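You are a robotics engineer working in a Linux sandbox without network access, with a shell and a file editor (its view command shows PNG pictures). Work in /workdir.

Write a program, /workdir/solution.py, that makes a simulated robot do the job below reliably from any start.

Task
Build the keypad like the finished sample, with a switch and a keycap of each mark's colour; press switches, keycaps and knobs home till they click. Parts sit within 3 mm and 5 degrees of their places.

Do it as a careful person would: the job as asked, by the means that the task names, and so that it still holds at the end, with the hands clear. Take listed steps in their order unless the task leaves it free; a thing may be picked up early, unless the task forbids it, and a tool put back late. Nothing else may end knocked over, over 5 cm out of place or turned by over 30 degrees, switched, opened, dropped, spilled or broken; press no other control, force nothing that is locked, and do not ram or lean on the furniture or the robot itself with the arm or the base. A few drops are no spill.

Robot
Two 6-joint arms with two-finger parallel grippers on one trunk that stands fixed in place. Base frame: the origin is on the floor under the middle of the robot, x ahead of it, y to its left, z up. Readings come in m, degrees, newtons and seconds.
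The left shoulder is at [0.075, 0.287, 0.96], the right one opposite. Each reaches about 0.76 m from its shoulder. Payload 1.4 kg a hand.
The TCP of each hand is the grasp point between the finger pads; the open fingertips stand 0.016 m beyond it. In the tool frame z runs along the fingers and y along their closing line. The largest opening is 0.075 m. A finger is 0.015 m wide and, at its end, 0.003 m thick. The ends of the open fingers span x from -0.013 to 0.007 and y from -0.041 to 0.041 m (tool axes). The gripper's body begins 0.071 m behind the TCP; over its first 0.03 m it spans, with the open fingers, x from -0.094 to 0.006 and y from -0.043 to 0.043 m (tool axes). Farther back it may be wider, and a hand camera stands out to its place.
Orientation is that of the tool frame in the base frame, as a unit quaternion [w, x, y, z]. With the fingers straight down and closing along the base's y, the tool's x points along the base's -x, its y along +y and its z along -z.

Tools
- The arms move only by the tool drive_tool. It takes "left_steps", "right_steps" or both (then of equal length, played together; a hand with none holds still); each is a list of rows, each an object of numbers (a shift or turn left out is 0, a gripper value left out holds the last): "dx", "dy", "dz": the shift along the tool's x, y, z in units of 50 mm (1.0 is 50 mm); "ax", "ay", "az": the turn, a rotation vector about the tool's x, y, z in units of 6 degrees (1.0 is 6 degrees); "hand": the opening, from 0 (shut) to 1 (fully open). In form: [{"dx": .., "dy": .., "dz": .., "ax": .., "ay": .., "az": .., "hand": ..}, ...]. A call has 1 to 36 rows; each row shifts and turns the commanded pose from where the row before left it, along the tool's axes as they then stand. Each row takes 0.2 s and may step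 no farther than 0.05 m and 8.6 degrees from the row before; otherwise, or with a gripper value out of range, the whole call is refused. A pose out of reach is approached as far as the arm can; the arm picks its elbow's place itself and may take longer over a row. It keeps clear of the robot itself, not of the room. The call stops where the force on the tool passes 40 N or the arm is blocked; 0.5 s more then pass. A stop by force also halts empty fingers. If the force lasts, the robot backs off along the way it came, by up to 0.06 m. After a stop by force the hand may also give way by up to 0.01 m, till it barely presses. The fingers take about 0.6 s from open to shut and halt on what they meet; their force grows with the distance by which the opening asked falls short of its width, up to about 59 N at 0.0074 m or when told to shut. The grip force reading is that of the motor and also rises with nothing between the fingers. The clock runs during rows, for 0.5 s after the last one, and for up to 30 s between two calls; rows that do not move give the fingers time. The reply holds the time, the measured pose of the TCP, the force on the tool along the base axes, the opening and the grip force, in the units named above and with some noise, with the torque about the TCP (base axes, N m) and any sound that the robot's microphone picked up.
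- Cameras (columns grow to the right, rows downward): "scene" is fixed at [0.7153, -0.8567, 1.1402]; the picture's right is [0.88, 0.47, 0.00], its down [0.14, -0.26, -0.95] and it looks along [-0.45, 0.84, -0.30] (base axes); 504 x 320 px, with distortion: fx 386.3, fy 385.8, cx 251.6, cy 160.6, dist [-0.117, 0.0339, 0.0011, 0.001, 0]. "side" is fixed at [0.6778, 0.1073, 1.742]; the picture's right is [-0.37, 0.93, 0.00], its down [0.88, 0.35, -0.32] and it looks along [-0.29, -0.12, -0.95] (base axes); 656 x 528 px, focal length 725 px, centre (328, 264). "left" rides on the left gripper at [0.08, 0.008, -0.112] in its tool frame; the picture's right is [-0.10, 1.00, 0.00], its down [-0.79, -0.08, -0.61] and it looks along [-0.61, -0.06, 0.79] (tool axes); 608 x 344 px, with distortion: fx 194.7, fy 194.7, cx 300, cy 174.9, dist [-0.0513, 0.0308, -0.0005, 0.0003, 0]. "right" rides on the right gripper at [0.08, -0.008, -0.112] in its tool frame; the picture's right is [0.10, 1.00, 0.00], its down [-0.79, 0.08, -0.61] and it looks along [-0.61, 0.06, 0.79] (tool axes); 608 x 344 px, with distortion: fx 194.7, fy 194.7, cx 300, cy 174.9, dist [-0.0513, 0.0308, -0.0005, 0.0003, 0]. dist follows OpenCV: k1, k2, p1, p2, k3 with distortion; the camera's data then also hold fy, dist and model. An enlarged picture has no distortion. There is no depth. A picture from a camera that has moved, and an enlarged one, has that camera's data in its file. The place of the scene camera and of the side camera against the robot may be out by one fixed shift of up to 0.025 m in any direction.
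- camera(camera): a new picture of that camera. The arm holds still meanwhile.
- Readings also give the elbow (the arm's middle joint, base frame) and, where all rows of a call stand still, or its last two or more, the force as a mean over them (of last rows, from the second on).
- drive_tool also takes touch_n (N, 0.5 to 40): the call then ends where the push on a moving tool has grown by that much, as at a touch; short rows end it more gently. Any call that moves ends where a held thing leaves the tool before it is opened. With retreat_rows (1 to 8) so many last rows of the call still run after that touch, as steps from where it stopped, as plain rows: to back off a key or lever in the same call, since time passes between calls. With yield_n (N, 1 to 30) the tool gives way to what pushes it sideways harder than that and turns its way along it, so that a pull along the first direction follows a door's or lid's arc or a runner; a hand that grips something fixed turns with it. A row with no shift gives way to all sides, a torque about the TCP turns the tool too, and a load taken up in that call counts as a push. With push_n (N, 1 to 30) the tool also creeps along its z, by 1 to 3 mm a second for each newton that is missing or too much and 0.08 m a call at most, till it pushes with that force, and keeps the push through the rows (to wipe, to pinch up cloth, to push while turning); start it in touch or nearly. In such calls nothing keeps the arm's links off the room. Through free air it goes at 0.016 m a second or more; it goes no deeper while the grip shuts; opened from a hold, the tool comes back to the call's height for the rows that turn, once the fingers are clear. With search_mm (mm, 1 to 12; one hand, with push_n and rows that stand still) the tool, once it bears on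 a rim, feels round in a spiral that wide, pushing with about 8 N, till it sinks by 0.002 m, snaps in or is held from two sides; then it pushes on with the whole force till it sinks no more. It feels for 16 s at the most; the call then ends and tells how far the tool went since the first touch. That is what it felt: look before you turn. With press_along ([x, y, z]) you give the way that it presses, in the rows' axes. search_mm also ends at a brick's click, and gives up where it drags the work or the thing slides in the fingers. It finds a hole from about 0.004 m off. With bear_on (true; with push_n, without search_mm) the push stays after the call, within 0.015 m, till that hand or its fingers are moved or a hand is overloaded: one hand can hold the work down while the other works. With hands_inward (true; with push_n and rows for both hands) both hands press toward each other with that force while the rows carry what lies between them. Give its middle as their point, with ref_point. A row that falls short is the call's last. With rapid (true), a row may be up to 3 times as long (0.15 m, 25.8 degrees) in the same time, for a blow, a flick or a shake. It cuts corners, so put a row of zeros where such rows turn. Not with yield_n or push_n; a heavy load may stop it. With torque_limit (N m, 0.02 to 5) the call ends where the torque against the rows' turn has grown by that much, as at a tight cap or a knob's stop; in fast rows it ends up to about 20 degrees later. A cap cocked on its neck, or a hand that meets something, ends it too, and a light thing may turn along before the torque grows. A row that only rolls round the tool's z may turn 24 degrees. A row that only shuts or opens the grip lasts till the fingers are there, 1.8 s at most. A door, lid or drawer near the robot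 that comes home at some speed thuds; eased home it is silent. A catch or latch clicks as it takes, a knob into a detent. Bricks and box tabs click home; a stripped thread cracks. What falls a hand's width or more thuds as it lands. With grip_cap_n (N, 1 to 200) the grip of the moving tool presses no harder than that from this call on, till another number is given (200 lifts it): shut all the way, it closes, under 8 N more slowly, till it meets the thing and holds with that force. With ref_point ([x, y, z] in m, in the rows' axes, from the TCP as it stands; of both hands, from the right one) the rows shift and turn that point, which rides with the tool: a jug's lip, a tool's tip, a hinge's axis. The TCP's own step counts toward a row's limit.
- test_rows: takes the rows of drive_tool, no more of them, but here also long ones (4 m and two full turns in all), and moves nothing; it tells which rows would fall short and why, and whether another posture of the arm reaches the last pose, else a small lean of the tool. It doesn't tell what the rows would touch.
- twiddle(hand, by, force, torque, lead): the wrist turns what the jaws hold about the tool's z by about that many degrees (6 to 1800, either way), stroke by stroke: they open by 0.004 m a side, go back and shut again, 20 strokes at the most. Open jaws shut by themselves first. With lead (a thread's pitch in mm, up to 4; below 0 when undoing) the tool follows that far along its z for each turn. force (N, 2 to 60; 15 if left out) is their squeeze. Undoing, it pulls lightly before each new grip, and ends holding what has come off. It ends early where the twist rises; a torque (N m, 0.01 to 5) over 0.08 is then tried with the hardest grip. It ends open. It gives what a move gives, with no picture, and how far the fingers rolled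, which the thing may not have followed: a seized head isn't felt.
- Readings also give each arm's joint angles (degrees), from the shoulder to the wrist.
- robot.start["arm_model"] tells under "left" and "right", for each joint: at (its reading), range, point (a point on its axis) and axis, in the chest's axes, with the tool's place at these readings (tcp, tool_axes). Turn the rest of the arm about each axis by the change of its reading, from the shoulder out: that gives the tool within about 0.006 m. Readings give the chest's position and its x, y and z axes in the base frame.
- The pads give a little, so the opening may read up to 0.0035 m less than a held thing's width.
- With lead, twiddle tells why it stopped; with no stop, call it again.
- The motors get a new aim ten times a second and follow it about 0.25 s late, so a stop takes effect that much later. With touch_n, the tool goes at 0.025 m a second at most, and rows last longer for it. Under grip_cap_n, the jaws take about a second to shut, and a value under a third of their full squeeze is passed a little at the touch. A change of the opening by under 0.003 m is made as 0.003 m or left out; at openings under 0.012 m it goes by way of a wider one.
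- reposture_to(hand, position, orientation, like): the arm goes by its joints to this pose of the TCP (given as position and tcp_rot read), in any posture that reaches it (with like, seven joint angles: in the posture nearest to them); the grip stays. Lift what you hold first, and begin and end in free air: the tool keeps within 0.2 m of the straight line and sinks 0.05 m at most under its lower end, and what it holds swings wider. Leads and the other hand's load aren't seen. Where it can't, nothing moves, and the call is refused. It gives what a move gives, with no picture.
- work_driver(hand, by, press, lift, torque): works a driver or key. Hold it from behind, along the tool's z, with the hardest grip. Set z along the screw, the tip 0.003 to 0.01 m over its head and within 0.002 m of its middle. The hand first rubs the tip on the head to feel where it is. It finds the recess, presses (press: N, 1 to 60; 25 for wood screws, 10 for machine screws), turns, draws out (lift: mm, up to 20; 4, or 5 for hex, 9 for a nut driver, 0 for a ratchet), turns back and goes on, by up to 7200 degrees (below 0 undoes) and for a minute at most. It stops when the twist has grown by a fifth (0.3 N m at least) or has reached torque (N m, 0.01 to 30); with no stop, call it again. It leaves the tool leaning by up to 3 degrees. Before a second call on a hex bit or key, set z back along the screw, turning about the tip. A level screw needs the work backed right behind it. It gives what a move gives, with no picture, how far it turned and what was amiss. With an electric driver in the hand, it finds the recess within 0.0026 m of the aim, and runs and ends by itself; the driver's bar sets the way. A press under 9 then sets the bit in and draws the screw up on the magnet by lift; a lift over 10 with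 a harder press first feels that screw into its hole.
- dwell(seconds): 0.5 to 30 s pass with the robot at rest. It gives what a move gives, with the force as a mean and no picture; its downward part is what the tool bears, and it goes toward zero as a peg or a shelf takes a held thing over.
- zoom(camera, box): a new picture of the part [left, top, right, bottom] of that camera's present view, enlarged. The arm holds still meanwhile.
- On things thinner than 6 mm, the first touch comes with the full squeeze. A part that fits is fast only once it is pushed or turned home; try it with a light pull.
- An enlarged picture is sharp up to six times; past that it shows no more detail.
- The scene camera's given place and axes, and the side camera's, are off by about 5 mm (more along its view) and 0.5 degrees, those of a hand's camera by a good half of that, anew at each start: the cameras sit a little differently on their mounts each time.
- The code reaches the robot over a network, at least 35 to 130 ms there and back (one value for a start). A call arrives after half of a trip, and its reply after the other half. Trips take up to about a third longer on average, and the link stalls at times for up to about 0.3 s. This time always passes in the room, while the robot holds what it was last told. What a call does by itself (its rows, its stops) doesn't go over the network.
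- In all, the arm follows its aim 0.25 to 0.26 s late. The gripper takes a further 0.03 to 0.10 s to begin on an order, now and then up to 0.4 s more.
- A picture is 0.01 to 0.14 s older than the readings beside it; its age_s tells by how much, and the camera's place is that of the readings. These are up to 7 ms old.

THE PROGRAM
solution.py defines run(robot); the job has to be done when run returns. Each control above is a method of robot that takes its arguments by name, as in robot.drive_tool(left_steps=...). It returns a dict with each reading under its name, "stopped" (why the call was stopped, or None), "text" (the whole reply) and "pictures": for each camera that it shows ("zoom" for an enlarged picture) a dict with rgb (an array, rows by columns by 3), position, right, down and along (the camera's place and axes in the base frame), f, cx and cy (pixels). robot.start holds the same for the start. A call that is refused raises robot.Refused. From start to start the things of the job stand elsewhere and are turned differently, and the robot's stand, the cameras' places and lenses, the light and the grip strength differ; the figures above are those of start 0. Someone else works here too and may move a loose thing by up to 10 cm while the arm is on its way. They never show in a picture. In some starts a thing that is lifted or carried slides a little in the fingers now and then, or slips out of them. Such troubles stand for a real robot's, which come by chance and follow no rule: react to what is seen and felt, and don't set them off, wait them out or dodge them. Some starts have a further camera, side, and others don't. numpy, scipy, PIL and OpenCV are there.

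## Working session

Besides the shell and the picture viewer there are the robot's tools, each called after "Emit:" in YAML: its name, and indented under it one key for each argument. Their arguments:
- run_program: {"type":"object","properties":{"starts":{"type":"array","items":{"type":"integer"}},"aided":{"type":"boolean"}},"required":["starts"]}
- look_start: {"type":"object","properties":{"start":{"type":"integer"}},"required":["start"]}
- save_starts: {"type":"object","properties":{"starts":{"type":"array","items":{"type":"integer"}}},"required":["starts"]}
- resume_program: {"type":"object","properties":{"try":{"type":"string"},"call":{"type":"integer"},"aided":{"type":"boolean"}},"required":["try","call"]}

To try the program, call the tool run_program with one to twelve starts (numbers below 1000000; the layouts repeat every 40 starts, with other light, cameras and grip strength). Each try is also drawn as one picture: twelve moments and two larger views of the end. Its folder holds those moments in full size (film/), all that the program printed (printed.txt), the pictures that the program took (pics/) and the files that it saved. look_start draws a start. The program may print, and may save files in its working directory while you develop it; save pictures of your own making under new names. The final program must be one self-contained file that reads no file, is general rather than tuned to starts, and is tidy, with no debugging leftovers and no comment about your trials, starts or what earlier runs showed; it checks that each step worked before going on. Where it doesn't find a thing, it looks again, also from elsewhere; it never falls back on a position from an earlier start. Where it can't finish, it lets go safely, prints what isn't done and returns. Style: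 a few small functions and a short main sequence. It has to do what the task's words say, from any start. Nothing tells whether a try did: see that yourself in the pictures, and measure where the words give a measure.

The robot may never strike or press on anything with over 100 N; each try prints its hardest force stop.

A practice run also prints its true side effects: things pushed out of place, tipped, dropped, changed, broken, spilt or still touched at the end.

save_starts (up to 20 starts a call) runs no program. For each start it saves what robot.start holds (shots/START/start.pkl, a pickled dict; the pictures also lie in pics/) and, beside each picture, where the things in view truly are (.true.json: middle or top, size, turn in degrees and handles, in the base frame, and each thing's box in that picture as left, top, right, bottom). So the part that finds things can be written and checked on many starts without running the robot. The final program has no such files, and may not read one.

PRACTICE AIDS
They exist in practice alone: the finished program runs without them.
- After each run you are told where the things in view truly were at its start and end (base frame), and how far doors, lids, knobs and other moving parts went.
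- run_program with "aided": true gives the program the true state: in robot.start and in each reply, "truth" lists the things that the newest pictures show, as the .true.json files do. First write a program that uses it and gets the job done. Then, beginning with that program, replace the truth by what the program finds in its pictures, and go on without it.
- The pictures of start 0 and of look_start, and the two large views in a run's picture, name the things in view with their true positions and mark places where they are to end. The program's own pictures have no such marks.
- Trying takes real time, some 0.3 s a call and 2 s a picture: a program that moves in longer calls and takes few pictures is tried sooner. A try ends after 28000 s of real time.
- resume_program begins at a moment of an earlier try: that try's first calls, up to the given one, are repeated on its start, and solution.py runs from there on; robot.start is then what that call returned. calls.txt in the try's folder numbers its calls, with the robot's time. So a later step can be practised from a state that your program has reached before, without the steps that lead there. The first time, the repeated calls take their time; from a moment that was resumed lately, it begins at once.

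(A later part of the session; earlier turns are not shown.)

```bash
cd /workdir; sed -n 1,560p dev/prog.py
```

```text
"""Builds the keypad with two arms, guided by the cameras on their wrists.

Things are found by fitting the edges of their shapes to the pictures. The hand, the part in it and
the seat are measured in one and the same picture, so the errors of the arm's readings drop out.
"""
import copy
from contextlib import contextmanager, suppress
from dataclasses import dataclass, replace
from functools import cached_property
from itertools import product

import cv2
import numpy as np
from scipy.optimize import linear_sum_assignment
from scipy.spatial import ConvexHull
from scipy.spatial.transform import Rotation

MM = 0.001
DEG = np.pi / 180
UP = np.array([0.0, 0.0, 1.0])
TABLE = 0.75
HUES = {"red": 4, "orange": 28, "yellow": 49, "green": 130, "blue": 216, "purple": 268}
BRASS = 38


class Setback(Exception):
    """A step did not work out, and the part has to be begun anew."""


# ---------------------------------------------------------------- poses and shapes

def rot(vector):
    return cv2.Rodrigues(np.array(vector, float))[0]


def rotvec(R):
    return Rotation.from_matrix(R).as_rotvec()


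def norm(vector):
    return np.linalg.norm(vector, axis=-1)


class Pose:
    def __init__(self, p=(0, 0, 0), R=np.eye(3)):
        self.p, self.R = np.array(p, float), np.array(R, float)

    def __matmul__(self, other):
        if isinstance(other, Pose):
            return Pose(self @ other.p, self.R @ other.R)
        return np.asarray(other) @ self.R.T + self.p

    @property
    def inv(self):
        return Pose(-self.R.T @ self.p, self.R.T)

    @property
    def yaw(self):
        return np.arctan2(self.R[1, 0], self.R[0, 0])

    @property
    def lean(self):
        return np.arccos(min(1.0, self.R[2, 2]))

    def moved(self, shift):
        return Pose(self.p + shift, self.R)

    def raised(self, height):
        return self.moved(height * UP)

    def turned(self, yaw):
        return Pose(self.p, self.R @ rot(yaw * UP))


def flat(x, y, z, yaw=0.0):
    return Pose((x, y, z), rot(yaw * UP))


def apart(a, b):
    return norm((a.p - b.p)[:2])


def turn_between(a, b):
    return norm(rotvec(a.R @ b.R.T))


def glide(start, end, pace, turn):
    """Poses that lead from one pose to another, in steps of at most so many metres and radians."""
    step = start.inv @ end
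    n = int(max(norm(step.p) / pace, norm(rotvec(step.R)) / turn)) + 1
    return [start @ Pose(step.p * k, rot(rotvec(step.R) * k)) for k in np.arange(1, n + 1) / n]


def ring(hx, hy, z, r=0.0, x=0.0, y=0.0):
    """Corners of a level rectangle with half sides hx and hy, rounded by r."""
    arc = np.linspace(0, np.pi / 2, 7 if r else 1)
    return [(x + a * (hx - r + r * np.cos(t)), y + b * (hy - r + r * np.sin(t)), z)
            for a, b, t in product((-1, 1), (-1, 1), arc)]


class Solid:
    """The convex hull of points given in millimetres. A shape is a list of solids."""

    def __init__(self, *rings, crease=25):
        self.points = np.unique(np.vstack(rings).round(4), axis=0) * MM
        hull = ConvexHull(self.points)
        face, corner = np.nonzero(hull.neighbors > np.arange(len(hull.neighbors))[:, None])
        sides = hull.equations[np.c_[face, hull.neighbors[face, corner]]]
        ends = self.points[hull.simplices[face[:, None], (corner[:, None] + [1, 2]) % 3]]
        bend = np.arccos(np.clip((sides[:, 0, :3] * sides[:, 1, :3]).sum(1), -1, 1)) / DEG
        self.sides, self.ends, self.sharp = sides[bend > 0.01], ends[bend > 0.01], bend[bend > 0.01] > crease
        self.planes = np.unique(hull.equations.round(7), axis=0)

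    def at(self, pose):
        solid, back = copy.copy(self), np.vstack([np.c_[pose.inv.R, pose.inv.p], [0, 0, 0, 1]])
        solid.points, solid.ends = pose @ self.points, pose @ self.ends
        solid.sides, solid.planes = self.sides @ back, self.planes @ back
        return solid

    def edges(self, eye):
        facing = (self.sides @ np.r_[eye, 1] > 0).sum(1)
        return self.ends[(facing == 1) | (facing == 2) & self.sharp]

    def hides(self, eye, points, grow):
        slope = (points - eye) @ self.planes[:, :3].T + 1e-12
        cut = (grow - self.planes @ np.r_[eye, 1]) / slope
        return np.where(slope < 0, cut, 0).max(1) < np.where(slope > 0, cut, 1).min(1).clip(None, 1)

    def clearance(self, points):
        return (points @ self.planes[:, :3].T + self.planes[:, 3]).max(-1)


def placed(shape, pose):
    return [solid.at(pose) for solid in shape]


def prism(hx, hy, z0, z1, r=0.0, x=0.0, y=0.0):
    return Solid(ring(hx, hy, z0, r, x, y), ring(hx, hy, z1, r, x, y))


def patch(hx, hy, z, r=0.0, x=0.0, y=0.0):
    return Solid(ring(hx, hy, z - 0.02, r, x, y), ring(hx, hy, z, r, x, y), crease=180)


def fingers(opening):
    corners = [(7, 0, 15.3), (7, 2.8, 15.3), (-5, 0, 15.3), (-5, 2.8, 15.3), (6.3, 1.4, 16), (6.3, 2.1, 16),
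               (-4.3, 1.4, 16), (-4.3, 2.1, 16), (7, 0, -6), (7, 6.5, -6), (-27.5, 0, -6), (-27.5, 6.5, -6)]
    return [Solid([(x, side * (y + opening / MM / 2), z) for x, y, z in corners], crease=180) for side in (-1, 1)]


PITCH = 19.05
SOCKETS = (np.arange(6) - 2.5) * PITCH
POSTS = (-76.0, 76.0)
CASE_FOOT = TABLE + 2 * MM
MARKS = [patch(7.04, 4.55, 14, x=x, y=-16.48) for x in SOCKETS]
CASE = ([prism(93.05, 24.05, 0, 14, 4.2)] + MARKS + [patch(7.17, 7.17, 14, x=x) for x in SOCKETS]
        + [Solid(ring(7.05, 0.01, 3.86, x=x, y=-24.05), ring(7.05, 0.01, 10.06, x=x, y=-24.05), crease=180)
           for x in SOCKETS]
        + [Solid(ring(3, 3, 14, 3, x), ring(3, 3, 32.3, 3, x), ring(1.9, 1.9, 33.4, 1.9, x)) for x in POSTS])


@dataclass(eq=False)
class Kind:
    """A sort of part. Lengths are in metres, heights are counted from the part's foot."""
    name: str
    shape: list
    turns: int      # in how many ways round it fits
    width: float    # between the fingers
    height: float
    grip: float     # height of the fingertips on it
    home: float = 0.0    # height of its foot in the case, once it is home
    rim: float = 0.0     # how far above home it comes to rest if it misses its seat
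    plunge: float = 0.0  # how far it may be lowered beyond that without being pressed
    clicks: bool = True
    hollow: bool = False  # whether the last solid of its shape is a hollow by which it can be told
    case: Pose = None    # for the case taken by a post: the case's own frame
    toppled: bool = False

    @cached_property
    def points(self):
        return np.vstack([solid.points for solid in self.shape])

    @property
    def face(self):
        """The height of the face that shows its colour from above."""
        return 0.0112 if self.name == "switch" else self.height

    @property
    def large(self):
        return self.name in ("bezel", "case")


def toppled(kind, lean, *hollow):
    """A sort of part as it lies when turned about its y axis by so many degrees, with a hollow in its foot."""
    shape = placed(kind.shape + list(hollow), Pose(R=rot([0, lean * DEG, 0])))
    low, high = np.percentile(np.vstack([solid.points for solid in shape]), [0, 100], axis=0)
    shape = placed(shape, Pose([-(low[0] + high[0]) / 2, 0, -low[2]]))
    return replace(kind, shape=shape, turns=kind.turns if lean == 180 else 1, height=high[2] - low[2], grip=0.0035,
                   hollow=True, toppled=True)


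SWITCH = Kind("switch", [prism(6.92, 6.92, 0.55, 5),
                         Solid(ring(7.8, 7.8, 5), ring(7.8, 7.8, 7), ring(6.62, 6.62, 11.2), crease=10),
                         prism(2.05, 0.68, 11.2, 15.05), prism(0.68, 2.05, 11.2, 15.05), patch(3.6, 3.6, 11.22)],
              4, 0.0156, 0.015, 0.0048, 0.0094, 0.0050, 0.006, hollow=True)
KEYCAP = Kind("keycap", [Solid(ring(9, 9, 0, 1.3), ring(8.72, 8.72, 4.2, 1.5), ring(7.22, 7.22, 9.5, 1.7), crease=40)],
              4, 0.018, 0.0095, 0.0028, 0.0204, 0.0042, 0.006)
BEZEL = Kind("bezel", [prism(93, 24, 0, 8, 4.2), patch(58.4, 10.33, 8, 1.5)]
             + [patch(3.4, 3.4, 8, 3.4, x) for x in POSTS],
             2, 0.048, 0.008, 0.0025, 0.014, 0.0194, 0.010, clicks=False)
KNOB = Kind("knob", [Solid(ring(9.98, 9.98, 0.49, 9.98), ring(9.98, 9.98, 15.18, 9.98), ring(9.42, 9.42, 16.11, 9.42),
                           crease=50)],
            24, 0.020, 0.016, 0.0055, 0.022, 0.0114, 0.009)
TOPPLED = ([toppled(SWITCH, lean) for lean in (78, 92, 106, 145)]
           + [toppled(KEYCAP, lean, patch(2.3, 2.3, -0.02)) for lean in (102, 180)]
           + [toppled(KNOB, lean, patch(3.1, 3.1, 0.47, 3.1)) for lean in (90, 180)])
SEATS = [(kind, flat(x * MM, 0, kind.home))
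         for kind, places in ((SWITCH, SOCKETS), (KEYCAP, SOCKETS), (BEZEL, [0]), (KNOB, POSTS)) for x in places]
FRAME = ([prism(93, 6.83, 0, 8, y=y) for y in (-17.17, 17.17)] + [prism(17.3, 24, 0, 8, x=x) for x in (-75.7, 75.7)])
SAMPLE = CASE + [solid for kind, seat in SEATS if kind is not SWITCH for solid in placed(kind.shape, seat)]


# ---------------------------------------------------------------- pictures

def grain(image, blur):
    """The direction of the edge at each pixel, as a vector of the doubled angle."""
    gx, gy = (cv2.Sobel(image, -1, i, 1 - i) / 8 for i in (1, 0))
    xx, xy, yy = ((a * b).sum(2) for a, b in ((gx, gx), (gx, gy), (gy, gy)))
    return cv2.GaussianBlur(np.dstack([xx - yy, 2 * xy]) / (xx + yy + 4.0 ** 2)[..., None], (0, 0), blur)


def stencil(pixels, normals):
    """What grain() gives for an outline, and the pixel of its upper left corner."""
    pixels = pixels.round().astype(int)
    corner = pixels.min(0)
    image = np.zeros((*(pixels.max(0) - corner + 1)[::-1], 2), np.float32)
    nx, ny = normals.T
    np.add.at(image, tuple((pixels - corner).T[::-1]), np.c_[nx * nx - ny * ny, 2 * nx * ny] / len(pixels))
    return image, corner


def best_slide(scores):
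    """Which of several maps of scores has the highest one, and how far from the map's middle (0 if none fits)."""
    k, row, column = np.unravel_index(np.argmax(scores), np.shape(scores))
    return k, (np.array([column, row]) - len(scores[k]) // 2) * (scores[k][row, column] > -1)


def hue_gap(a, b):
    return np.abs((a - b + 180) % 360 - 180)


class View:
    """A picture without distortion. Its screens are solids known to stand in the line of sight."""

    def __init__(self, picture, pose, screens=()):
        self.rgb, self.pose, self.screens = picture["rgb"], pose, list(screens)
        self.f, self.centre = picture["f"], np.array([picture["cx"], picture["cy"]]) - 0.5
        self.size = np.array(self.rgb.shape[1::-1])

    @cached_property
    def smooth(self):
        return cv2.GaussianBlur(self.rgb.astype(np.float32), (0, 0), 0.8)

    @cached_property
    def grain(self):
        return grain(self.smooth, 1.5)

    @cached_property
    def hues(self):
        """The hue of each pixel under white light; NaN where it has hardly any colour."""
        pixels = self.smooth[::4, ::4].reshape(-1, 3) + 4
        cast = np.median(pixels / pixels.mean(1, keepdims=True), axis=0).astype(np.float32)
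        hue, saturation, value = cv2.split(cv2.cvtColor(self.smooth / cast.clip(0.85, 1.15), cv2.COLOR_RGB2HSV))
        return np.where((saturation > 0.33) & (saturation * value > 20), hue, np.nan)

    def pixel(self, points):
        v = self.pose.inv @ points
        return v[..., :2] / np.maximum(v[..., 2:], MM) * self.f + self.centre

    def ground(self, pixel, height):
        ray = self.pose.R @ np.r_[pixel - self.centre, self.f]
        return self.pose.p + ray * (height - self.pose.p[2]) / min(ray[2], -1.0)

    def scale(self, point):
        return self.f / max((self.pose.inv @ point)[2], 0.07)

    def shows(self, points, border=3):
        pixels = self.pixel(points)
        seen = np.all((pixels > border) & (pixels < self.size - 1 - border), axis=1)
        for solid in self.screens:
            seen[seen] = ~solid.hides(self.pose.p, points[seen], 0.5 * MM)
        return seen

    def outline(self, shape, pose, step=4.0):
        """Points on the visible edges of a shape, in its own frame, with their normals in the picture."""
        eye = pose.inv @ self.pose.p
        ends = np.vstack([solid.edges(eye) for solid in shape] + [np.zeros((1, 2, 3))])
        span = np.diff(self.pixel(pose @ ends), axis=1)[:, 0]
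        length = np.minimum(norm(span), 2000) + 1e-9
        total = np.r_[0, np.cumsum(length)]
        at = np.arange(step / 2, total[-1], step)
        k = np.searchsorted(total, at) - 1
        points = ends[k, 0] + (ends[k, 1] - ends[k, 0]) * ((at - total[k]) / length[k])[:, None]
        seen = self.shows(pose @ points)
        for solid in shape:
            seen[seen] = ~solid.hides(eye, points[seen], -0.04 * MM)
        return points[seen], (span[k, ::-1] * [1, -1] / norm(span[k])[:, None])[seen]

    def match(self, shape, pose, reach):
        """How well a shape's outline suits the picture when slid by up to so many pixels, and the outline's middle."""
        points, normals = self.outline(shape, pose)
        if len(points) < 12:
            return np.full((2 * reach + 1, 2 * reach + 1), -1.0), self.centre
        pixels, field = self.pixel(pose @ points), cv2.copyMakeBorder(self.grain, *[reach] * 4, cv2.BORDER_CONSTANT)
        image, (x, y) = stencil(pixels, normals)
        window = field[y:y + image.shape[0] + 2 * reach, x:x + image.shape[1] + 2 * reach]
        return cv2.matchTemplate(window, image, cv2.TM_CCORR), pixels.mean(0)

    def align(self, shape, poses, reach):
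        """Of the poses, each slid by up to so many pixels, the one whose outline suits the picture best."""
        scores, middles = zip(*(self.match(shape, pose, reach) for pose in poses))
        k, slide = best_slide(scores)
        a, b = (np.r_[middles[k] - self.centre + shift, self.f] for shift in (0, slide))
        return self.pose @ Pose(R=rot(np.cross(a / norm(a), b / norm(b)))) @ self.pose.inv @ poses[k]

    def nearest_edges(self, pixels, normals, reach):
        """How far along each normal the next edge lies, and how clear it is (0 to 1)."""
        steps = np.arange(-reach - 2, reach + 3)
        across, along = pixels[:, None] + steps[:, None] * normals[:, None], normals[:, None, ::-1] * [1, -1]
        profile = sum(cv2.remap(self.smooth, (across + k * along).astype(np.float32), None, cv2.INTER_LINEAR,
                                borderMode=cv2.BORDER_REPLICATE) for k in (-2, 0, 2)) / 3
        slope = norm(profile[:, 2:] - profile[:, :-2])
        before, peak, after = slope[:, :-2], slope[:, 1:-1], slope[:, 2:]
        clear = peak ** 2 / (peak ** 2 + 10 ** 2) * ((peak >= before) & (peak > after))
        pick = np.arange(len(pixels)), np.argmax(clear * peak ** 0.3 * np.exp(-(steps[2:-2] / reach) ** 2), axis=1)
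        fine = 0.5 * (before - after)[pick] / np.minimum((before + after - 2 * peak)[pick], -1e-6)
        return steps[2:-2][pick[1]] + fine.clip(-1, 1), clear[pick]

    def refine(self, shape, prior, shift, turn, reaches=(8, 6, 4, 3, 2)):
        """Draws a shape onto the edges in the picture, allowing for about that much shift and turn.

        Returns the pose and the share of the outline that lies on an edge.
        """
        pose, stiffness = prior, np.diag(np.r_[shift * np.ones(3), turn * np.ones(3)] ** -2)
        for reach in reaches:
            points, normals = self.outline(shape, pose)
            if len(points) < 12:
                return prior, 0.0
            pixels = self.pixel(pose @ points)
            offset, clear = self.nearest_edges(pixels, normals, reach)
            edges = pixels + offset[:, None] * normals
            for _ in range(3):
                local, drift = self.pose.inv @ pose, prior.inv @ pose
                v = local @ points
                miss = ((edges - self.pixel(pose @ points)) * normals).sum(1)
                pull = np.c_[normals, -(normals * v[:, :2]).sum(1) / v[:, 2]] * (self.f / v[:, 2:]) @ local.R
                J = np.c_[pull, np.cross(points, pull)]
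                weighted = J.T * (clear / (1 + (5 * miss / reach) ** 2) / 0.8 ** 2)
                step = np.linalg.solve(weighted @ J + stiffness,
                                       weighted @ miss - stiffness @ np.r_[drift.p, rotvec(drift.R)])
                pose = pose @ Pose(step[:3], rot(step[3:]))
        return pose, float(np.mean(clear * (np.abs(miss) < 1)))

    def backing(self, shape, pose):
        """The share of the outline of a shape's last solid that lies on an edge; NaN if that is hidden."""
        points, normals = self.outline(shape, pose, 1.5)
        own = shape[-1].clearance(points) < 1e-6
        if own.sum() < 8:
            return np.nan
        offset, clear = self.nearest_edges(self.pixel(pose @ points[own]), normals[own], 2)
        return float(np.mean(clear * (np.abs(offset) < 1.2)))

    def mask(self, shape, pose):
        image = np.zeros(self.rgb.shape[:2], np.uint8)
        for solid in shape:
            corners = self.pixel(pose @ solid.points).clip(-5000, 5000).round().astype(np.int32)
            cv2.fillConvexPoly(image, cv2.convexHull(corners), 1)
        return image > 0

    def hue(self, shape, pose, share=0.25):
        """The prevailing hue within a shape's outline, taken where glare pales it least; NaN if too little has one."""
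        inside = self.mask(shape, pose)
        coloured = inside & np.isfinite(self.hues)
        if coloured.sum() < max(4, share * inside.sum()):
            return np.nan
        hues, pixels = (self.hues[coloured] + 40) % 360 - 40, self.smooth[coloured]
        purity = np.ptp(pixels, axis=1) / (pixels.max(1) + 40) * (np.abs(hues - np.median(hues)) < 30)
        return float(np.median(hues[purity >= np.percentile(purity, 75)]))

# ---------------------------------------------------------------- finding things

@dataclass(eq=False)
class Part:
    kind: Kind
    colour: str
    pose: Pose
    quality: float

    @property
    def label(self):
        return self.kind.name, self.colour


AREA = np.array([[0.18, -0.48], [0.74, 0.62]])


def slab_outlines(view, cell=2.5 * MM):
    """Places on the table, as (x, y, yaw), where the picture hints at the outline of a keypad."""
    xs, ys = np.meshgrid(np.arange(*AREA[:, 0], cell), np.arange(*AREA[:, 1], cell))
    points = np.dstack([xs, ys, np.full_like(xs, TABLE + 0.014)])
    seen = view.shows(points.reshape(-1, 3), 6).reshape(xs.shape)
    x, y, w, h = cv2.boundingRect(seen.astype(np.uint8))
    xs, ys, points, seen = (a[y:y + max(h, 1), x:x + max(w, 1)] for a in (xs, ys, points, seen))
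    top = cv2.remap(view.smooth, view.pixel(points).astype(np.float32), None, cv2.INTER_LINEAR)
    field = cv2.copyMakeBorder(grain(top, 1.2) * seen[..., None], *[50] * 4, cv2.BORDER_CONSTANT)
    rim = np.array([(x, 24 * s, 0, 1) for x in range(-90, 91, 3) for s in (-1, 1)]
                   + [(93 * s, y, 1, 0) for y in np.arange(-21, 22, 1.5) for s in (-1, 1)])
    best, yaws = np.zeros(xs.shape), np.zeros(xs.shape)
    for yaw, scale in product(np.arange(0, 180, 5) * DEG, (0.92, 1.0, 1.08)):
        R = rot(yaw * UP)[:2, :2]
        image, (x, y) = stencil(rim[:, :2] @ R.T * scale * MM / cell, rim[:, 2:] @ R.T)
        score = cv2.matchTemplate(field, image, cv2.TM_CCORR)[50 + y:, 50 + x:][:xs.shape[0], :xs.shape[1]]
        yaws[score > best], best = yaw, np.maximum(best, score)
    for _ in range(8):
        at = np.unravel_index(best.argmax(), best.shape)
        if best[at] < 0.2:
            break
        yield xs[at], ys[at], yaws[at]
        best[np.hypot(xs - xs[at], ys - ys[at]) < 0.02] = 0


def coloured(view, pose):
    """Whether several colours show within the outline of a keypad."""
    hues = view.hues[view.mask([prism(58, 24, 0, 20)], pose)]
    shown = [np.sum(hue_gap(hues, hue) < 12) > 12 * (view.scale(pose.p) * MM) ** 2 for hue in HUES.values()]
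    return sum(shown) >= 4


def find_slabs(view, shapes):
    """The best fit in a picture, as (pose, quality), of each of the named shapes that it shows."""
    fits = []
    for (x, y, yaw), (name, shape) in product(slab_outlines(view), shapes.items()):
        for half_turn in (0,) if name == "bezel" else (0, np.pi):
            guess = flat(x, y, CASE_FOOT, yaw + half_turn)
            pose = view.align(shape, [guess.turned(k * DEG) for k in (-3, 0, 3)], 14)
            pose, quality = view.refine(shape, pose, 0.015, 3 * DEG, (10, 8, 6, 4, 3, 2))
            if abs(pose.p[2] - TABLE) < 0.04 and pose.lean < 9 * DEG and (name == "bezel") != coloured(view, pose):
                fits.append((quality * view.shows(pose @ shape[0].points + 0.015 * UP).mean() ** 0.3, name, pose))
    found = {}
    for quality, name, pose in sorted(fits, key=lambda fit: -fit[0]):
        if quality > 0.5 and name not in found and all(apart(pose, other) > 0.045 for other, _ in found.values()):
            found[name] = pose, quality
    return found


def colour_spots(view, covered):
    """Places on the table where the picture shows a patch of colour of about a part's size."""
    hues = np.where(covered, np.nan, view.hues)
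    spots = []
    for hue, spread in ((0, 14), (42, 28), (134, 45), (218, 25), (268, 25)):
        mask = cv2.morphologyEx((hue_gap(hues, hue) <= spread).astype(np.uint8), cv2.MORPH_CLOSE, np.ones((3, 3)))
        _, _, stats, middles = cv2.connectedComponentsWithStats(mask)
        for (_, _, w, h, area), middle in zip(stats[1:], middles[1:]):
            spot = view.ground(middle, TABLE + 0.007)
            scale = view.scale(spot) * MM
            inside = np.all((spot[:2] > AREA[0]) & (spot[:2] < AREA[1]))
            if inside and area > max(20, 35 * scale ** 2) and max(w, h) < 70 * scale:
                spots.append(spot)
    return spots


def doubt(kind):
    """How far a part at rest may be turned from where it is expected, about its three axes."""
    return np.array([1.2, 4 if kind.toppled else 1.2, 0.01 if kind.turns > 4 else 4]) * DEG


def fit_part(view, kind, spot, quarter=0):
    """A part of a given sort, turned within one quarter of the circle, fitted to a spot of colour; or None."""
    yaws = [0] if kind.turns > 4 else range(90 * quarter, 90 * quarter + 90, 9)
    reach = int(9 * MM * view.scale(spot)) + 2
    pose = view.align(kind.shape, [flat(*spot[:2], TABLE, yaw * DEG) for yaw in yaws], reach)
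    pose, quality = view.refine(kind.shape, pose, 0.01, doubt(kind), (6, 4, 3, 2) if reach > 20 else (4, 3, 2))
    hue, brass = view.hue(kind.shape, pose, 0.12 if kind.toppled else 0.25), kind.name == "knob"
    if quality < 0.4 or np.isnan(hue) or brass and hue_gap(hue, BRASS) > 7:
        return None
    if kind.hollow and kind.turns > 1 and not view.backing(kind.shape, pose) > 0.55:
        return None
    return Part(kind, "brass" if brass else min(HUES, key=lambda name: hue_gap(HUES[name], hue)), pose, quality)


def merit(view, part, stain):
    """How well a part explains a patch of colour: by its edges, by the pixels that it covers and by its hollow."""
    shape, pose = part.kind.shape, part.pose
    painted = view.mask(shape, pose)
    if part.kind.name == "switch":
        base, body = (norm(pose @ solid.points.mean(0) - view.pose.p) for solid in shape[:2])
        painted = view.mask(shape[1:], pose) & ~(view.mask(shape[:1], pose) & (base < body))
    hollow = np.nan_to_num(view.backing(shape, pose) - 0.35) if part.kind.hollow else 0.0
    return part.quality + np.sum(painted & stain) / np.sum(painted | stain) + 0.4 * hollow


def identify(view, spot, upset):
    """The part at a spot of colour, if any. Those that are upset, given by name and colour, may lie any way up."""
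    part = fit_part(view, SWITCH, spot) or surest(fit_part(view, kind, spot) for kind in (KEYCAP, KNOB))
    hue = view.hue([prism(6, 6, -3, 3)], Pose(spot), 0.1)
    names = {name for name, colour in upset if hue_gap(hue, HUES.get(colour, BRASS)) < 15}
    if names:
        stain = (hue_gap(view.hues, hue) < 18) & view.mask([prism(14, 14, -7, 14, 14)], Pose(spot))
        parts = [part] + [fit_part(view, kind, spot, quarter) for kind in TOPPLED if kind.name in names
                          for quarter in range(4 if kind.turns == 1 else 1)]
        part = max(filter(None, parts), key=lambda part: merit(view, part, stain), default=None)
    return part and replace(part, quality=part.quality * min(1.0, view.scale(spot) / 2500) ** 0.5)


def surest(parts):
    return max(filter(None, parts), key=lambda part: part.quality, default=None)


def find_parts(view, covered, upset):
    """The small parts in a picture. Upset ones may touch others, so the colour that is left over is tried again."""
    parts = []
    for _ in range(2 if upset else 1):
        found = filter(None, (identify(view, spot, upset) for spot in colour_spots(view, covered)))
        for part in sorted(found, key=lambda part: -part.quality):
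            if all(apart(part.pose, other.pose) > 0.014 for other in parts):
                parts.append(part)
                covered = covered | widened(view.mask(part.kind.shape, part.pose))
    return parts


def widened(mask):
    return cv2.dilate(mask.astype(np.uint8), np.ones((3, 3))) > 0


# ---------------------------------------------------------------- the arms

BASES = {"left": np.array([0.06, 0.3, 0.96]), "right": np.array([0.06, -0.3, 0.96])}
STIFFNESS = np.array([80, 80, 80, 10, 10, 10.0])
TIP = np.array([6.3, 0, 15.7]) * MM
FULL_OPENING = 0.075
USUAL_LAG = np.array([0, 0, -3 * MM, 0, 0, 0])
LAG_RANGE = np.r_[[8 * MM] * 3, [5 * DEG] * 3]
CLEAR = TABLE + 0.065


def tool(heading, tilt):
    """The hand's axes with the fingers down, then swung by tilt towards the heading."""
    return rot(heading * UP) @ rot([0, -tilt, 0]) @ np.diag([-1.0, 1, -1])


def wrist_for(side, pose):
    """The wrist's place from the shoulder, and the angle by which the arm is swung to the left."""
    wrist = pose @ [-0.044, 0, -0.1662] - BASES[side]
    return wrist, np.arctan2(wrist[1], wrist[0])


def joints_for(side, pose):
    wrist, swing = wrist_for(side, pose)
    R = rot(-swing * UP) @ pose.R
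    yaw, pitch = np.arcsin(np.clip(R[1, 2], -1, 1)), np.arctan2(-R[2, 2], R[0, 2])
```

```bash
cd /workdir; sed -n 560,1080p dev/prog.py
```

```text
    yaw, pitch = np.arcsin(np.clip(R[1, 2], -1, 1)), np.arctan2(-R[2, 2], R[0, 2])
    across = (rot([0, pitch, 0]) @ rot(yaw * UP)).T @ R[:, 1]
    out, up = np.hypot(*wrist[:2]) - 0.02 - 0.074 * np.cos(pitch), wrist[2] + 0.074 * np.sin(pitch)
    upper, fore, span = 0.264, np.hypot(0.245, 0.06), np.hypot(out, up)
    shoulder = np.pi / 2 - np.arctan2(up, out) - corner_angle(upper, span, fore)
    elbow = np.pi - corner_angle(upper, fore, span) + np.arctan2(0.06, 0.245)
    roll = np.arctan2(across[2], across[1])
    return np.array([swing, shoulder, elbow, pitch - shoulder - elbow + np.pi / 2, yaw, roll])


def corner_angle(a, b, opposite):
    return np.arccos(np.clip((a * a + b * b - opposite * opposite) / (2 * a * b), -1, 1))


def pose_for(side, q):
    pose = Pose(BASES[side])
    for turn, link in (([0, 0, q[0]], [0.02, 0, 0]), ([0, q[1], 0], [0, 0, 0.264]),
                       ([0, q[2] - np.pi / 2, 0], [0.245, 0, 0.06]), ([0, q[3], 0], [0.074, 0, 0]),
                       ([0, 0, q[4]], [0, 0, 0]), ([q[5], 0, 0], [0.1662, 0, -0.044])):
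        pose = pose @ Pose(R=rot(turn)) @ Pose(link)
    return pose @ Pose(R=rot([0, np.pi / 2, 0]))


class Arm:
    """One arm. aim is the commanded pose, tcp the one that is read, hand the best guess at the true one."""

    def __init__(self, robot, side):
        self.robot, self.side = robot, side
        self.skew, self.skews = np.zeros(3), []
        self.lag, self.shortfalls, self.balked = USUAL_LAG, 0, []
        self.holding, self.held, self.clicks, self.parked = None, None, 0, False
        self.read(robot.start)
        self.aim = self.tcp
        self.lens = picture = robot.start["pictures"][side]
        axes = Rotation.from_matrix(np.array([picture["right"], picture["down"], picture["along"]]).T)
        self.mount = self.tcp.inv @ Pose(picture["position"], axes.as_matrix())

    def read(self, reply):
        w, x, y, z = reply[self.side + "_tcp_rot"]
        self.tcp = Pose(reply[self.side + "_position"], Rotation.from_quat([x, y, z, w]).as_matrix())
        self.opening, self.joints = reply[self.side + "_width"], list(reply[self.side + "_joint angles"])
        heard = str(reply.get("heard"))
        self.clicks += heard.count("snap") + heard.count("click") - heard.count("pop")

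    def swing(self, pose):
        return rot(wrist_for(self.side, pose)[1] * UP)

    def hand_at(self, tcp):
        """The hand's true pose for one that is read. The joints' errors tilt it by a skew that swings with the arm."""
        return Pose(tcp.p, rot(self.swing(tcp) @ self.skew) @ tcp.R)

    def tcp_for(self, hand):
        return Pose(hand.p, rot(self.swing(hand) @ -self.skew) @ hand.R)

    @property
    def hand(self):
        return self.hand_at(self.tcp)

    def send(self, rows):
        reply = self.robot.drive_tool(**{self.side + "_steps": rows})
        self.read(reply)
        self.parked = False
        self.shortfalls += "out of reach" in reply["text"]
        if reply["stopped"]:
            self.aim = self.tcp
        return not reply["stopped"]

    def drive(self, path, rest=1, opening=None):
        """Leads the aim through the poses. False if the arm was stopped on the way."""
        rows = []
        for pose in path:
            for goal in glide(self.aim, pose, 0.045, 0.14):
                row, self.aim = self.aim.inv @ goal, goal
                values = np.r_[row.p / 0.05, rotvec(row.R) / (6 * DEG)].tolist()
                rows.append(dict(zip(("dx", "dy", "dz", "ax", "ay", "az"), values)))
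        rows += [{"dx": 0.0} for _ in range(rest)]
        if opening is not None:
            rows[0]["hand"] = min(1.0, opening / FULL_OPENING)
        finished = all(self.send(rows[k:k + 36]) for k in range(0, len(rows), 36))
        if self.holding and self.opening < 0.4 * self.holding.kind.width:
            self.holding = None
            raise Setback("it slipped out of the fingers")
        return finished

    def grip(self, opening):
        self.send([{"hand": min(1.0, opening / FULL_OPENING)}])

    def lift(self, height, pace=0.012):
        return self.drive(glide(self.aim, self.aim.raised(height), pace, 1))

    def settle(self):
        """Goes down in short steps until the hand no longer follows."""
        for _ in range(5):
            height = self.tcp.p[2]
            if not self.lift(-0.007) or height - self.tcp.p[2] < 0.003:
                return

    def bottom(self, tcp):
        """The height of the lowest point of the fingers and of what they hold."""
        points = np.vstack([TIP, self.held @ self.holding.kind.points]) if self.holding else TIP[None]
        return (self.hand_at(tcp) @ points)[:, 2].min()

    def rise(self, level=CLEAR):
        if self.bottom(self.tcp) < level - 0.008:
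            self.lift(level + 4 * MM - self.bottom(self.aim))

    def travel(self, hand, opening=None):
        """Rises clear of the things on the table, then swings the joints to a pose in free air."""
        goal = self.tcp_for(hand)
        for _ in range(4):
            self.rise(min(CLEAR, self.bottom(goal)) if apart(goal, self.tcp) < 0.03 else CLEAR)
            start, end = joints_for(self.side, self.aim), joints_for(self.side, goal)
            n = int(max(np.abs(end - start).max() / 0.09, norm(goal.p - self.aim.p) / 0.03)) + 1
            floors = np.linspace(self.bottom(self.aim), self.bottom(goal), n + 1)[1:]
            path = [pose_for(self.side, q) for q in np.linspace(start, end, n + 1)[1:]]
            path = [pose.raised(max(0, z - self.bottom(pose))) for pose, z in zip(path, floors)]
            if self.drive(path, 2, opening) and self.on_aim():
                return
        self.balked.append(hand)
        raise Setback("the arm does not get there")

    def on_aim(self):
        """Whether the hand is where it was sent. If not, the aim is set anew to where it is."""
        if not self.shortfalls and norm(self.aim.p - self.tcp.p) < 0.02 and turn_between(self.aim, self.tcp) < 7 * DEG:
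            return True
        self.aim, self.lag, self.shortfalls = self.tcp, USUAL_LAG, 0
        x, y, z, w = Rotation.from_matrix(self.tcp.R).as_quat().tolist()
        with suppress(self.robot.Refused):
            self.read(self.robot.reposture_to(hand=self.side, position=self.tcp.p.tolist(), orientation=[w, x, y, z],
                                              like=self.joints))
        return False

    def approach(self, hand):
        """Comes down on a pose, always by the same loop, so that the joints lag by the same amount."""
        goal = self.tcp_for(hand)
        end = Pose(goal.p + self.lag[:3], rot(self.lag[3:]) @ goal.R)
        sideways = self.swing(end)[:, 1]
        loop = ((10, 26), (10, 26), (4, 25), (0, 22), (0, 17), (0, 12), (0, 8), (0, 4), (0, 0))
        out = [self.aim.raised(h) for h in (0.012, 0.024)] if self.aim.p[2] < end.p[2] + 0.02 else []
        if not self.drive(out + [end.moved((side * sideways + up * UP) * MM) for side, up in loop]):
            raise Setback("the arm is blocked")
        if self.shortfalls > 1:
            raise Setback("it is out of reach this way")

    def learn(self, gain, touching=False):
        """Takes note of how far the last approach ended from its aim."""
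        lag = np.r_[self.aim.p - self.tcp.p, rotvec(self.aim.R @ self.tcp.R.T)]
        lag = self.lag + gain * (lag - self.lag) * ([1, 1, 0, 0, 0, 0] if touching else 1)
        self.lag = np.clip(lag, USUAL_LAG - LAG_RANGE, USUAL_LAG + LAG_RANGE)

    def yielding(self, force):
        """How far the joints give when the fingertips bear on something with a force."""
        q = joints_for(self.side, self.tcp)
        here = pose_for(self.side, q) @ TIP
        levers = np.array([pose_for(self.side, q + step) @ TIP - here for step in np.eye(6) * 1e-6]) / 1e-6
        return levers @ force / STIFFNESS

    def press(self, newtons, rub=0.0):
        """Presses straight down on what the hand touches, circling by rub, and lets off again."""
        start, q, give = self.aim, joints_for(self.side, self.aim), self.yielding(-newtons * UP)
        give *= min(1.0, 0.14 / norm(pose_for(self.side, q + give).p - self.tcp.p))
        ramp = [pose_for(self.side, q + give * k) for k in (0.15, 0.3, 0.45, 0.6, 0.75, 0.9, 1)]
        circle = [ramp[-1].moved(rot(k * UP)[:, 0] * rub) for k in range(13 if rub else 2)]
        if not self.drive(ramp + circle + ramp[::-2] + [start], rest=0):
            self.aim = self.tcp

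    def look(self, point, zoom):
        camera = self.hand @ self.mount
        whole = View(self.lens, camera)
        half = whole.size / zoom / 2
        middle = np.clip(whole.pixel(point), half, whole.size - half)
        reply = self.robot.zoom(camera=self.side, box=np.r_[middle - half, middle + half].tolist())
        if self.side + "_position" in reply:
            self.read(reply)
        return View(reply["pictures"]["zoom"], self.hand @ self.mount, placed(fingers(self.opening), self.hand))

    def level(self, pose):
        """Learns the skew from a thing that lies level and is seen at a pose. Returns how that moves what was seen."""
        before, skew = self.hand, self.skew + np.cross(pose.R[:, 2], UP) @ self.swing(self.tcp)
        if norm(skew) < 10 * DEG:
            self.skews.append(skew)
            self.skew = np.median(self.skews[-5:], axis=0)
        return self.hand @ before.inv

    def picture_fingers(self):
        """Pictures of the fingers at three openings, each with their shape, in the hand's frame."""
        shots = []
        for opening in (0.05, 0.035, 0.02):
            self.grip(opening)
            view = self.look(self.hand @ [0, 0, 0.008], 6)
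            view.pose, view.screens = self.mount, []
            shots.append((view, fingers(self.opening)))
        return shots

    def place_camera(self, shots):
        """Corrects the camera's place on the hand by where it sees the fingers."""
        guesses = [Pose(self.mount.p * k) for k in np.linspace(-0.08, 0.08, 33)]
        k, slide = best_slide([sum(view.match(shape, guess, 60)[0] for view, shape in shots) for guess in guesses])
        guess = guesses[k].moved(self.mount.R[:, :2] @ slide / shots[0][0].scale(guesses[k].p))
        offsets = [view.refine(shape, guess, MM, 0.05 * DEG, (3, 2))[0].p for view, shape in shots]
        self.mount = self.mount.moved(-np.median(offsets, axis=0))


# ---------------------------------------------------------------- what is where

STATIONS = [("left", 0.45, 0.11), ("left", 0.48, 0.36), ("left", 0.30, 0.36), ("left", 0.30, 0.10),
            ("right", 0.46, -0.16), ("right", 0.30, -0.17),
            ("right", 0.38, -0.03), ("right", 0.48, -0.04), ("right", 0.52, -0.29), ("right", 0.38, -0.31),
            ("left", 0.38, 0.02), ("left", 0.38, 0.24), ("left", 0.52, 0.21), ("left", 0.39, 0.48)]
FIRST_ROUND = 6
SURE = 0.45
RIGID = 0.03 * DEG
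FOOTPRINT = np.array([(x, y, 0) for x in np.linspace(-93, 93, 7) for y in (-24, 24)]) * MM


def track(view, shape, pose, reach, turn=0, sway=3 * DEG):
    """Finds a thing again that is expected within some metres and degrees of a pose."""
    guesses = [pose.turned(k * DEG) for k in range(-turn, turn + 1, 2)]
    guess = view.align(shape, guesses, int(reach * view.scale(pose.p)) + 4)
    if not turn:
        guess = Pose(guess.p, pose.R)
    return view.refine(shape, guess, 0.01, np.array([sway, sway, 3 * DEG]))


def credit(pose, quality):
    """How far a fit of a thing that lies level is to be trusted."""
    return quality - 0.055 * pose.lean / DEG


def borne_out(view, pose, quality):
    """Whether a fit of a long thing is good, and enough of it is in view to trust that."""
    return quality > 0.58 and view.shows(pose @ FOOTPRINT + 0.008 * UP).mean() > 0.3


def distance(points, side):
    return norm((points - BASES[side])[..., :2])


def nearest_side(point):
    return min(BASES, key=lambda side: distance(point, side))


def box(kind):
    return prism(93 if kind is BEZEL else kind.width / MM / 2, kind.width / MM / 2, -20, kind.height / MM)


class Bench:
    """The arms, and what is known about the things on the table."""

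    def __init__(self, robot):
        self.robot, self.arms = robot, {side: Arm(robot, side) for side in BASES}
        self.loose, self.fitted = [], []
        self.case = self.sample = self.site = self.berth = None
        self.sureness = {"case": 0.0, "sample": 0.0}
        self.mark_hues = [[] for _ in MARKS]
        self.colours = self.extent = None
        self.lost_at, self.vain_searches = np.array([0.45, 0.0, TABLE]), 0
        self.handled, self.upset = None, set()

    @property
    def keypad(self):
        return CASE + [solid for kind, pose in self.fitted for solid in placed(kind.shape, pose)]

    @property
    def clicks(self):
        return sum(arm.clicks for arm in self.arms.values())

    def missing(self):
        """Sort, seat and colour of each part that is not yet fitted."""
        return [(*entry, colour) for entry, colour in zip(SEATS, self.colours) if entry not in self.fitted]

    def has(self, kind):
        return any(other is kind for other, _ in self.fitted)

    def begin_step(self):
        self.vain_searches = 0
        for arm in self.arms.values():
            arm.balked = []

    def use(self, side):
        for arm in self.arms.values():
            if arm.side != side:
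                self.park(arm)
        return self.arms[side]

    def park(self, arm):
        if not arm.parked:
            arm.travel(Pose((0.27, 1.55 * BASES[arm.side][1], 0.95), tool(0, 0)))
            arm.parked = True

    def slabs(self):
        return [(name, shape, pose) for name, shape, pose in
                (("case", self.keypad, self.case), ("sample", SAMPLE, self.sample)) if pose]

    def obstacles(self, but=None, case=True):
        solids = [box(part.kind).at(part.pose) for part in self.loose if part is not but]
        solids += [prism(96, 27, -20, 42).at(self.sample)] if self.sample else []
        solids += [prism(3, 3, 0, 33.4, x=x).at(self.case) for x in POSTS]
        if case:
            solids += placed([prism(93, 24, -20, 14)] + [box(kind).at(pose) for kind, pose in self.fitted], self.case)
        return solids

    def tall_things(self):
        solids = [solid for kind, pose in self.fitted if kind in (KEYCAP, KNOB) for solid in placed(kind.shape, pose)]
        return placed(solids, self.case)

    def agreement(self, view, case):
        """How many of the keys' places show their own colour with the case at a pose, less those that show another."""
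        tops = list(MARKS)
        for kind, pose in self.fitted:
            if kind in (SWITCH, KEYCAP):
                tops[np.abs(SOCKETS * MM - pose.p[0]).argmin()] = patch(6.5, 6.5, kind.face / MM).at(pose)
        gaps = hue_gap(patch_hues(view, case, tops), [HUES[colour] for colour in self.colours[:len(tops)]])
        return np.sum(gaps < 15) - np.sum(gaps > 25)

    def track_case(self, view, reach, turn):
        """Finds the case again in a picture. As its keys are all alike in shape, their colours have a say."""
        pose, _ = track(view, self.keypad, self.case, reach, turn)
        guesses = [pose @ Pose((k * PITCH * MM, 0, 0)) for k in (0, -1, 1, -2, 2)]
        fits = [view.refine(self.keypad, guess, 0.01, 3 * DEG) for guess in guesses]
        fits.append(track(view, self.keypad, flat(*pose.p, pose.yaw), 0.012, sway=RIGID))
        return max(fits, key=lambda fit: credit(*fit) + 0.05 * self.agreement(view, fit[0]))

    def outside(self, points):
        """How far points lie beyond the part of the table on which things were seen."""
        return np.maximum(self.extent[0] - points[..., :2], points[..., :2] - self.extent[1]).max(-1)

    def known(self, kind, colour):
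        return [part for part in self.loose if part.label == (kind.name, colour)]

    def best(self, kind, colour):
        return max(self.known(kind, colour), key=lambda part: part.quality, default=None)

    def note(self, part):
        """Enters a sighting, unless a better one of the same part is there."""
        vague = part.kind.toppled and part.quality < SURE
        twins = [other for other in self.loose if other.kind.large == part.kind.large
                 and apart(other.pose, part.pose) < (0.03 if vague or other.label == part.label else 0.012)]
        if all(other.quality < part.quality for other in twins):
            self.loose = [other for other in self.loose if other not in twins] + [part]

    def scan_slabs(self, arm, view):
        shapes = {"case": self.keypad, "sample": SAMPLE, "bezel": BEZEL.shape}
        found = find_slabs(view, shapes)
        if not found:
            return
        pose, quality = max(found.values(), key=lambda fit: fit[1])
        fix = arm.level(pose) if quality > 0.65 else Pose()
        view.pose, view.screens = fix @ view.pose, placed(view.screens, fix)
        for name, (pose, quality) in found.items():
            pose = fix @ pose
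            if any(other != name and apart(pose, at) < 0.045 and self.sureness[other] > quality
                   for other, _, at in self.slabs()):
                continue
            if name == "bezel":
                self.note(Part(BEZEL, "white", pose, 0.7 * quality))
            elif quality > self.sureness[name]:
                self.sureness[name] = quality
                setattr(self, name, pose)
            if name == "case" and quality > 0.6:
                for hues, hue in zip(self.mark_hues, patch_hues(view, pose, MARKS)):
                    hues += [hue] if np.isfinite(hue) else []

    def scan_slabs_again(self, view):
        """Renews the poses of the long things that a picture shows well."""
        for name, shape, pose in self.slabs():
            fit, quality = self.track_case(view, 0.03, 4) if name == "case" else track(view, shape, pose, 0.03, 4)
            if borne_out(view, fit, quality):
                setattr(self, name, fit)
        for bezel in self.known(BEZEL, "white"):
            fit, quality = track(view, BEZEL.shape, bezel.pose, 0.03, 4)
            if borne_out(view, fit, quality):
                bezel.pose = fit

    def covered(self, view):
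        """The pixels in which no loose part is looked for. An upset part may lie on the case."""
        covered = np.zeros(view.rgb.shape[:2], bool)
        for name, shape, pose in self.slabs():
            fit, quality = track(view, shape, pose, 0.03, 4)
            details = [solid for solid in shape if np.ptp(solid.points[:, 0]) < 0.03]
            only_details = name == "case" and self.upset and quality > 0.5
            covered |= view.mask(details if only_details else shape, fit if quality > 0.5 else pose)
        return widened(covered)

    def belongs(self, part):
        """Whether a sighting is likely to be a bit of the sample or of the keypad rather than a loose part."""
        for name, _, pose in self.slabs():
            at = pose.inv @ part.pose
            if np.all(np.abs(at.p[:2]) < (0.098, 0.030)):
                fitted = any(kind.name == part.kind.name and apart(seat, at) < 0.012 for kind, seat in self.fitted)
                fallen = name == "case" and part.label in self.upset
                return fitted and name == "case" or part.quality < (0.3 if fallen else 0.6)
        return False

    def scan_parts(self, view, sought=None):
        """Enters the small parts in a picture. If one is sought there, all that should show are first forgotten."""
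        if sought:
            self.scan_slabs_again(view)
            self.loose = [part for part in self.loose if part.kind.large or part is not sought
                          and not view.shows(part.pose.p[None], 0.015 * view.scale(part.pose.p))[0]]
        for part in find_parts(view, self.covered(view), self.upset):
            self.note(part)
        self.loose = [part for part in self.loose if not self.belongs(part)]

    def visit(self, station, height=0.92):
        side, x, y = station
        arm, tilt = self.use(side), np.clip((distance(np.array([x, y, 0]), side) - 0.34) * 3.0, 0, 0.75)
        arm.travel(Pose((x, y, height), tool(0, tilt)), None if arm.holding else 0.05)
        view = arm.look(arm.hand @ [0.08, 0, 0.2], 1.7)
        self.scan_slabs(arm, view)
        self.scan_parts(view)
        return arm

    def search(self, found, near):
        """Looks from station after station, the nearest first, until something is found."""
        for station in sorted(STATIONS, key=lambda station: norm(station[1:] - near[:2] - [0.03, 0])):
            if found():
                break
            self.visit(station)
        return found()

    def lose_case(self):
        self.lost_at, self.case, self.sureness["case"] = self.case.p, None, 0.0

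    def find_case(self):
        if not self.search(lambda: self.case, self.lost_at):
            self.vain_searches += 1
            raise Setback("the case is not to be seen")

    def locate(self, kind, colour):
        """The best sighting of a part, which is looked for if there is none."""
        self.find_case()
        self.handled = kind.name, colour
        if not self.known(kind, colour):
            self.look_for(kind, colour)
        if not self.known(kind, colour):
            self.vain_searches += 1
            raise Setback("it is not to be seen")
        return self.best(kind, colour)

    def look_for(self, kind, colour):
        """Searches for a part, first from close by if it was upset. It may have been taken for another one."""
        upset = (kind.name, colour) in self.upset
        for part in self.loose:
            part.quality *= 1 if part.kind.large else 0.6
        if upset:
            with suppress(Setback):
                self.visit((nearest_side(self.lost_at), min(self.lost_at[0] + 0.02, 0.55), self.lost_at[1]), 0.84)
        self.search(lambda: any(part.quality > SURE * upset for part in self.known(kind, colour)), self.lost_at)


def patch_hues(view, case, patches):
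    seen = view.shows(case @ [solid.points.mean(0) for solid in patches], 8)
    return np.array([view.hue([solid], case) if shown else np.nan for solid, shown in zip(patches, seen)])


def survey(bench):
    """Maps the table, finds each camera's place on its hand and reads the colours of the marks."""
    shots = {side: [] for side in BASES}
    for k, station in enumerate(STATIONS):
        if k >= FIRST_ROUND and bench.case and bench.sample and all(bench.mark_hues):
            break
        arm = bench.visit(station)
        if len(shots[arm.side]) < 6:
            shots[arm.side] += arm.picture_fingers()
    for side, arm in bench.arms.items():
        arm.place_camera(shots[side])
    if not bench.case or sum(not hues for hues in bench.mark_hues) > 1:
        raise Setback("the case and its marks are not to be seen")
    gaps = [[np.sum(hue_gap(np.array(hues), hue)) for hue in HUES.values()] for hues in bench.mark_hues]
    bench.colours = [list(HUES)[k] for k in linear_sum_assignment(gaps)[1]] * 2 + ["white", "brass", "brass"]
    points = [pose @ corner for _, _, pose in bench.slabs() for corner in FOOTPRINT]
    points += [part.pose.p for part in bench.loose if part.quality > SURE]
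    bench.extent = np.min(points, axis=0)[:2], np.max(points, axis=0)[:2]


# ---------------------------------------------------------------- choosing a grasp

HOVER = 0.058
STOP_COST = 3
WIDEST = np.array([(119, 0, -117), (55, 0, -95), (8, -75, -80), (8, 75, -80), (-98, -72, -80), (-98, 72, -80)]) * MM
CROSSBEAM = prism(150, 900, 0, 868)
NO_PADS = np.zeros((0, 3))
BULK = np.array([(x, y, z) for x, z in ((103, -93), (119, -117), (63, -120)) for y in range(-28, 29, 14)]
                + [(x, y, -66) for x in (-98, -72, -45, 8) for y in range(-46, 47, 23)]) * MM


@dataclass
class Grasp:
    cost: float
    arm: Arm
    part: Part
    pose: Pose      # of the part as it lies
    hand: Pose      # in the frame of that pose
    width: float    # of the part between the fingers
    target: Pose    # of that pose: in the case's frame for a seat, in the base frame for a stop on the table
    stop: bool


def hand_on(kind, tilt, shift=0.0, heading=0.0):
    """The hand's pose on a part. With no heading it closes along the part's y."""
    R, side = tool(0, tilt), 1 if tilt >= 0 else -1
    lowest = np.array([1 + 5.3 * side, 0, 15.7]) * MM
    return flat(0, 0, 0, heading) @ Pose([-shift - side * 5.5 * MM * np.cos(tilt) ** 6, 0, kind.grip] - R @ lowest, R)


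def opening_for(width):
    return width + (0.011 if 0.01 < width < 0.04 else 0.016)


def finger_points(opening):
    return np.array([(7 - u * (12 + 22.5 * v), side * (opening / MM / 2 + w * (2.8 + 3.7 * v)), 15.5 - 21.5 * v)
                     for u, v, w, side in product((0, 0.5, 1), np.linspace(0, 1, 5), (0, 1), (-1, 1))]) * MM


def effort(arm, hand, pads, obstacles):
    """A cost that grows as the joints near their limits, as the hand comes close to things, and where it failed."""
    tcp = arm.tcp_for(hand)
    q = np.array([joints_for(arm.side, tcp.raised(h)) for h in (0, HOVER)]).T / DEG
    spare = np.array([(q[2] - 33) / 24, (88 - abs(q[3])) / 10, (118 - abs(q[5])) / 16, (116 - q[1]) / 8]).min(1)
    points = hand @ np.vstack([BULK, pads])
```

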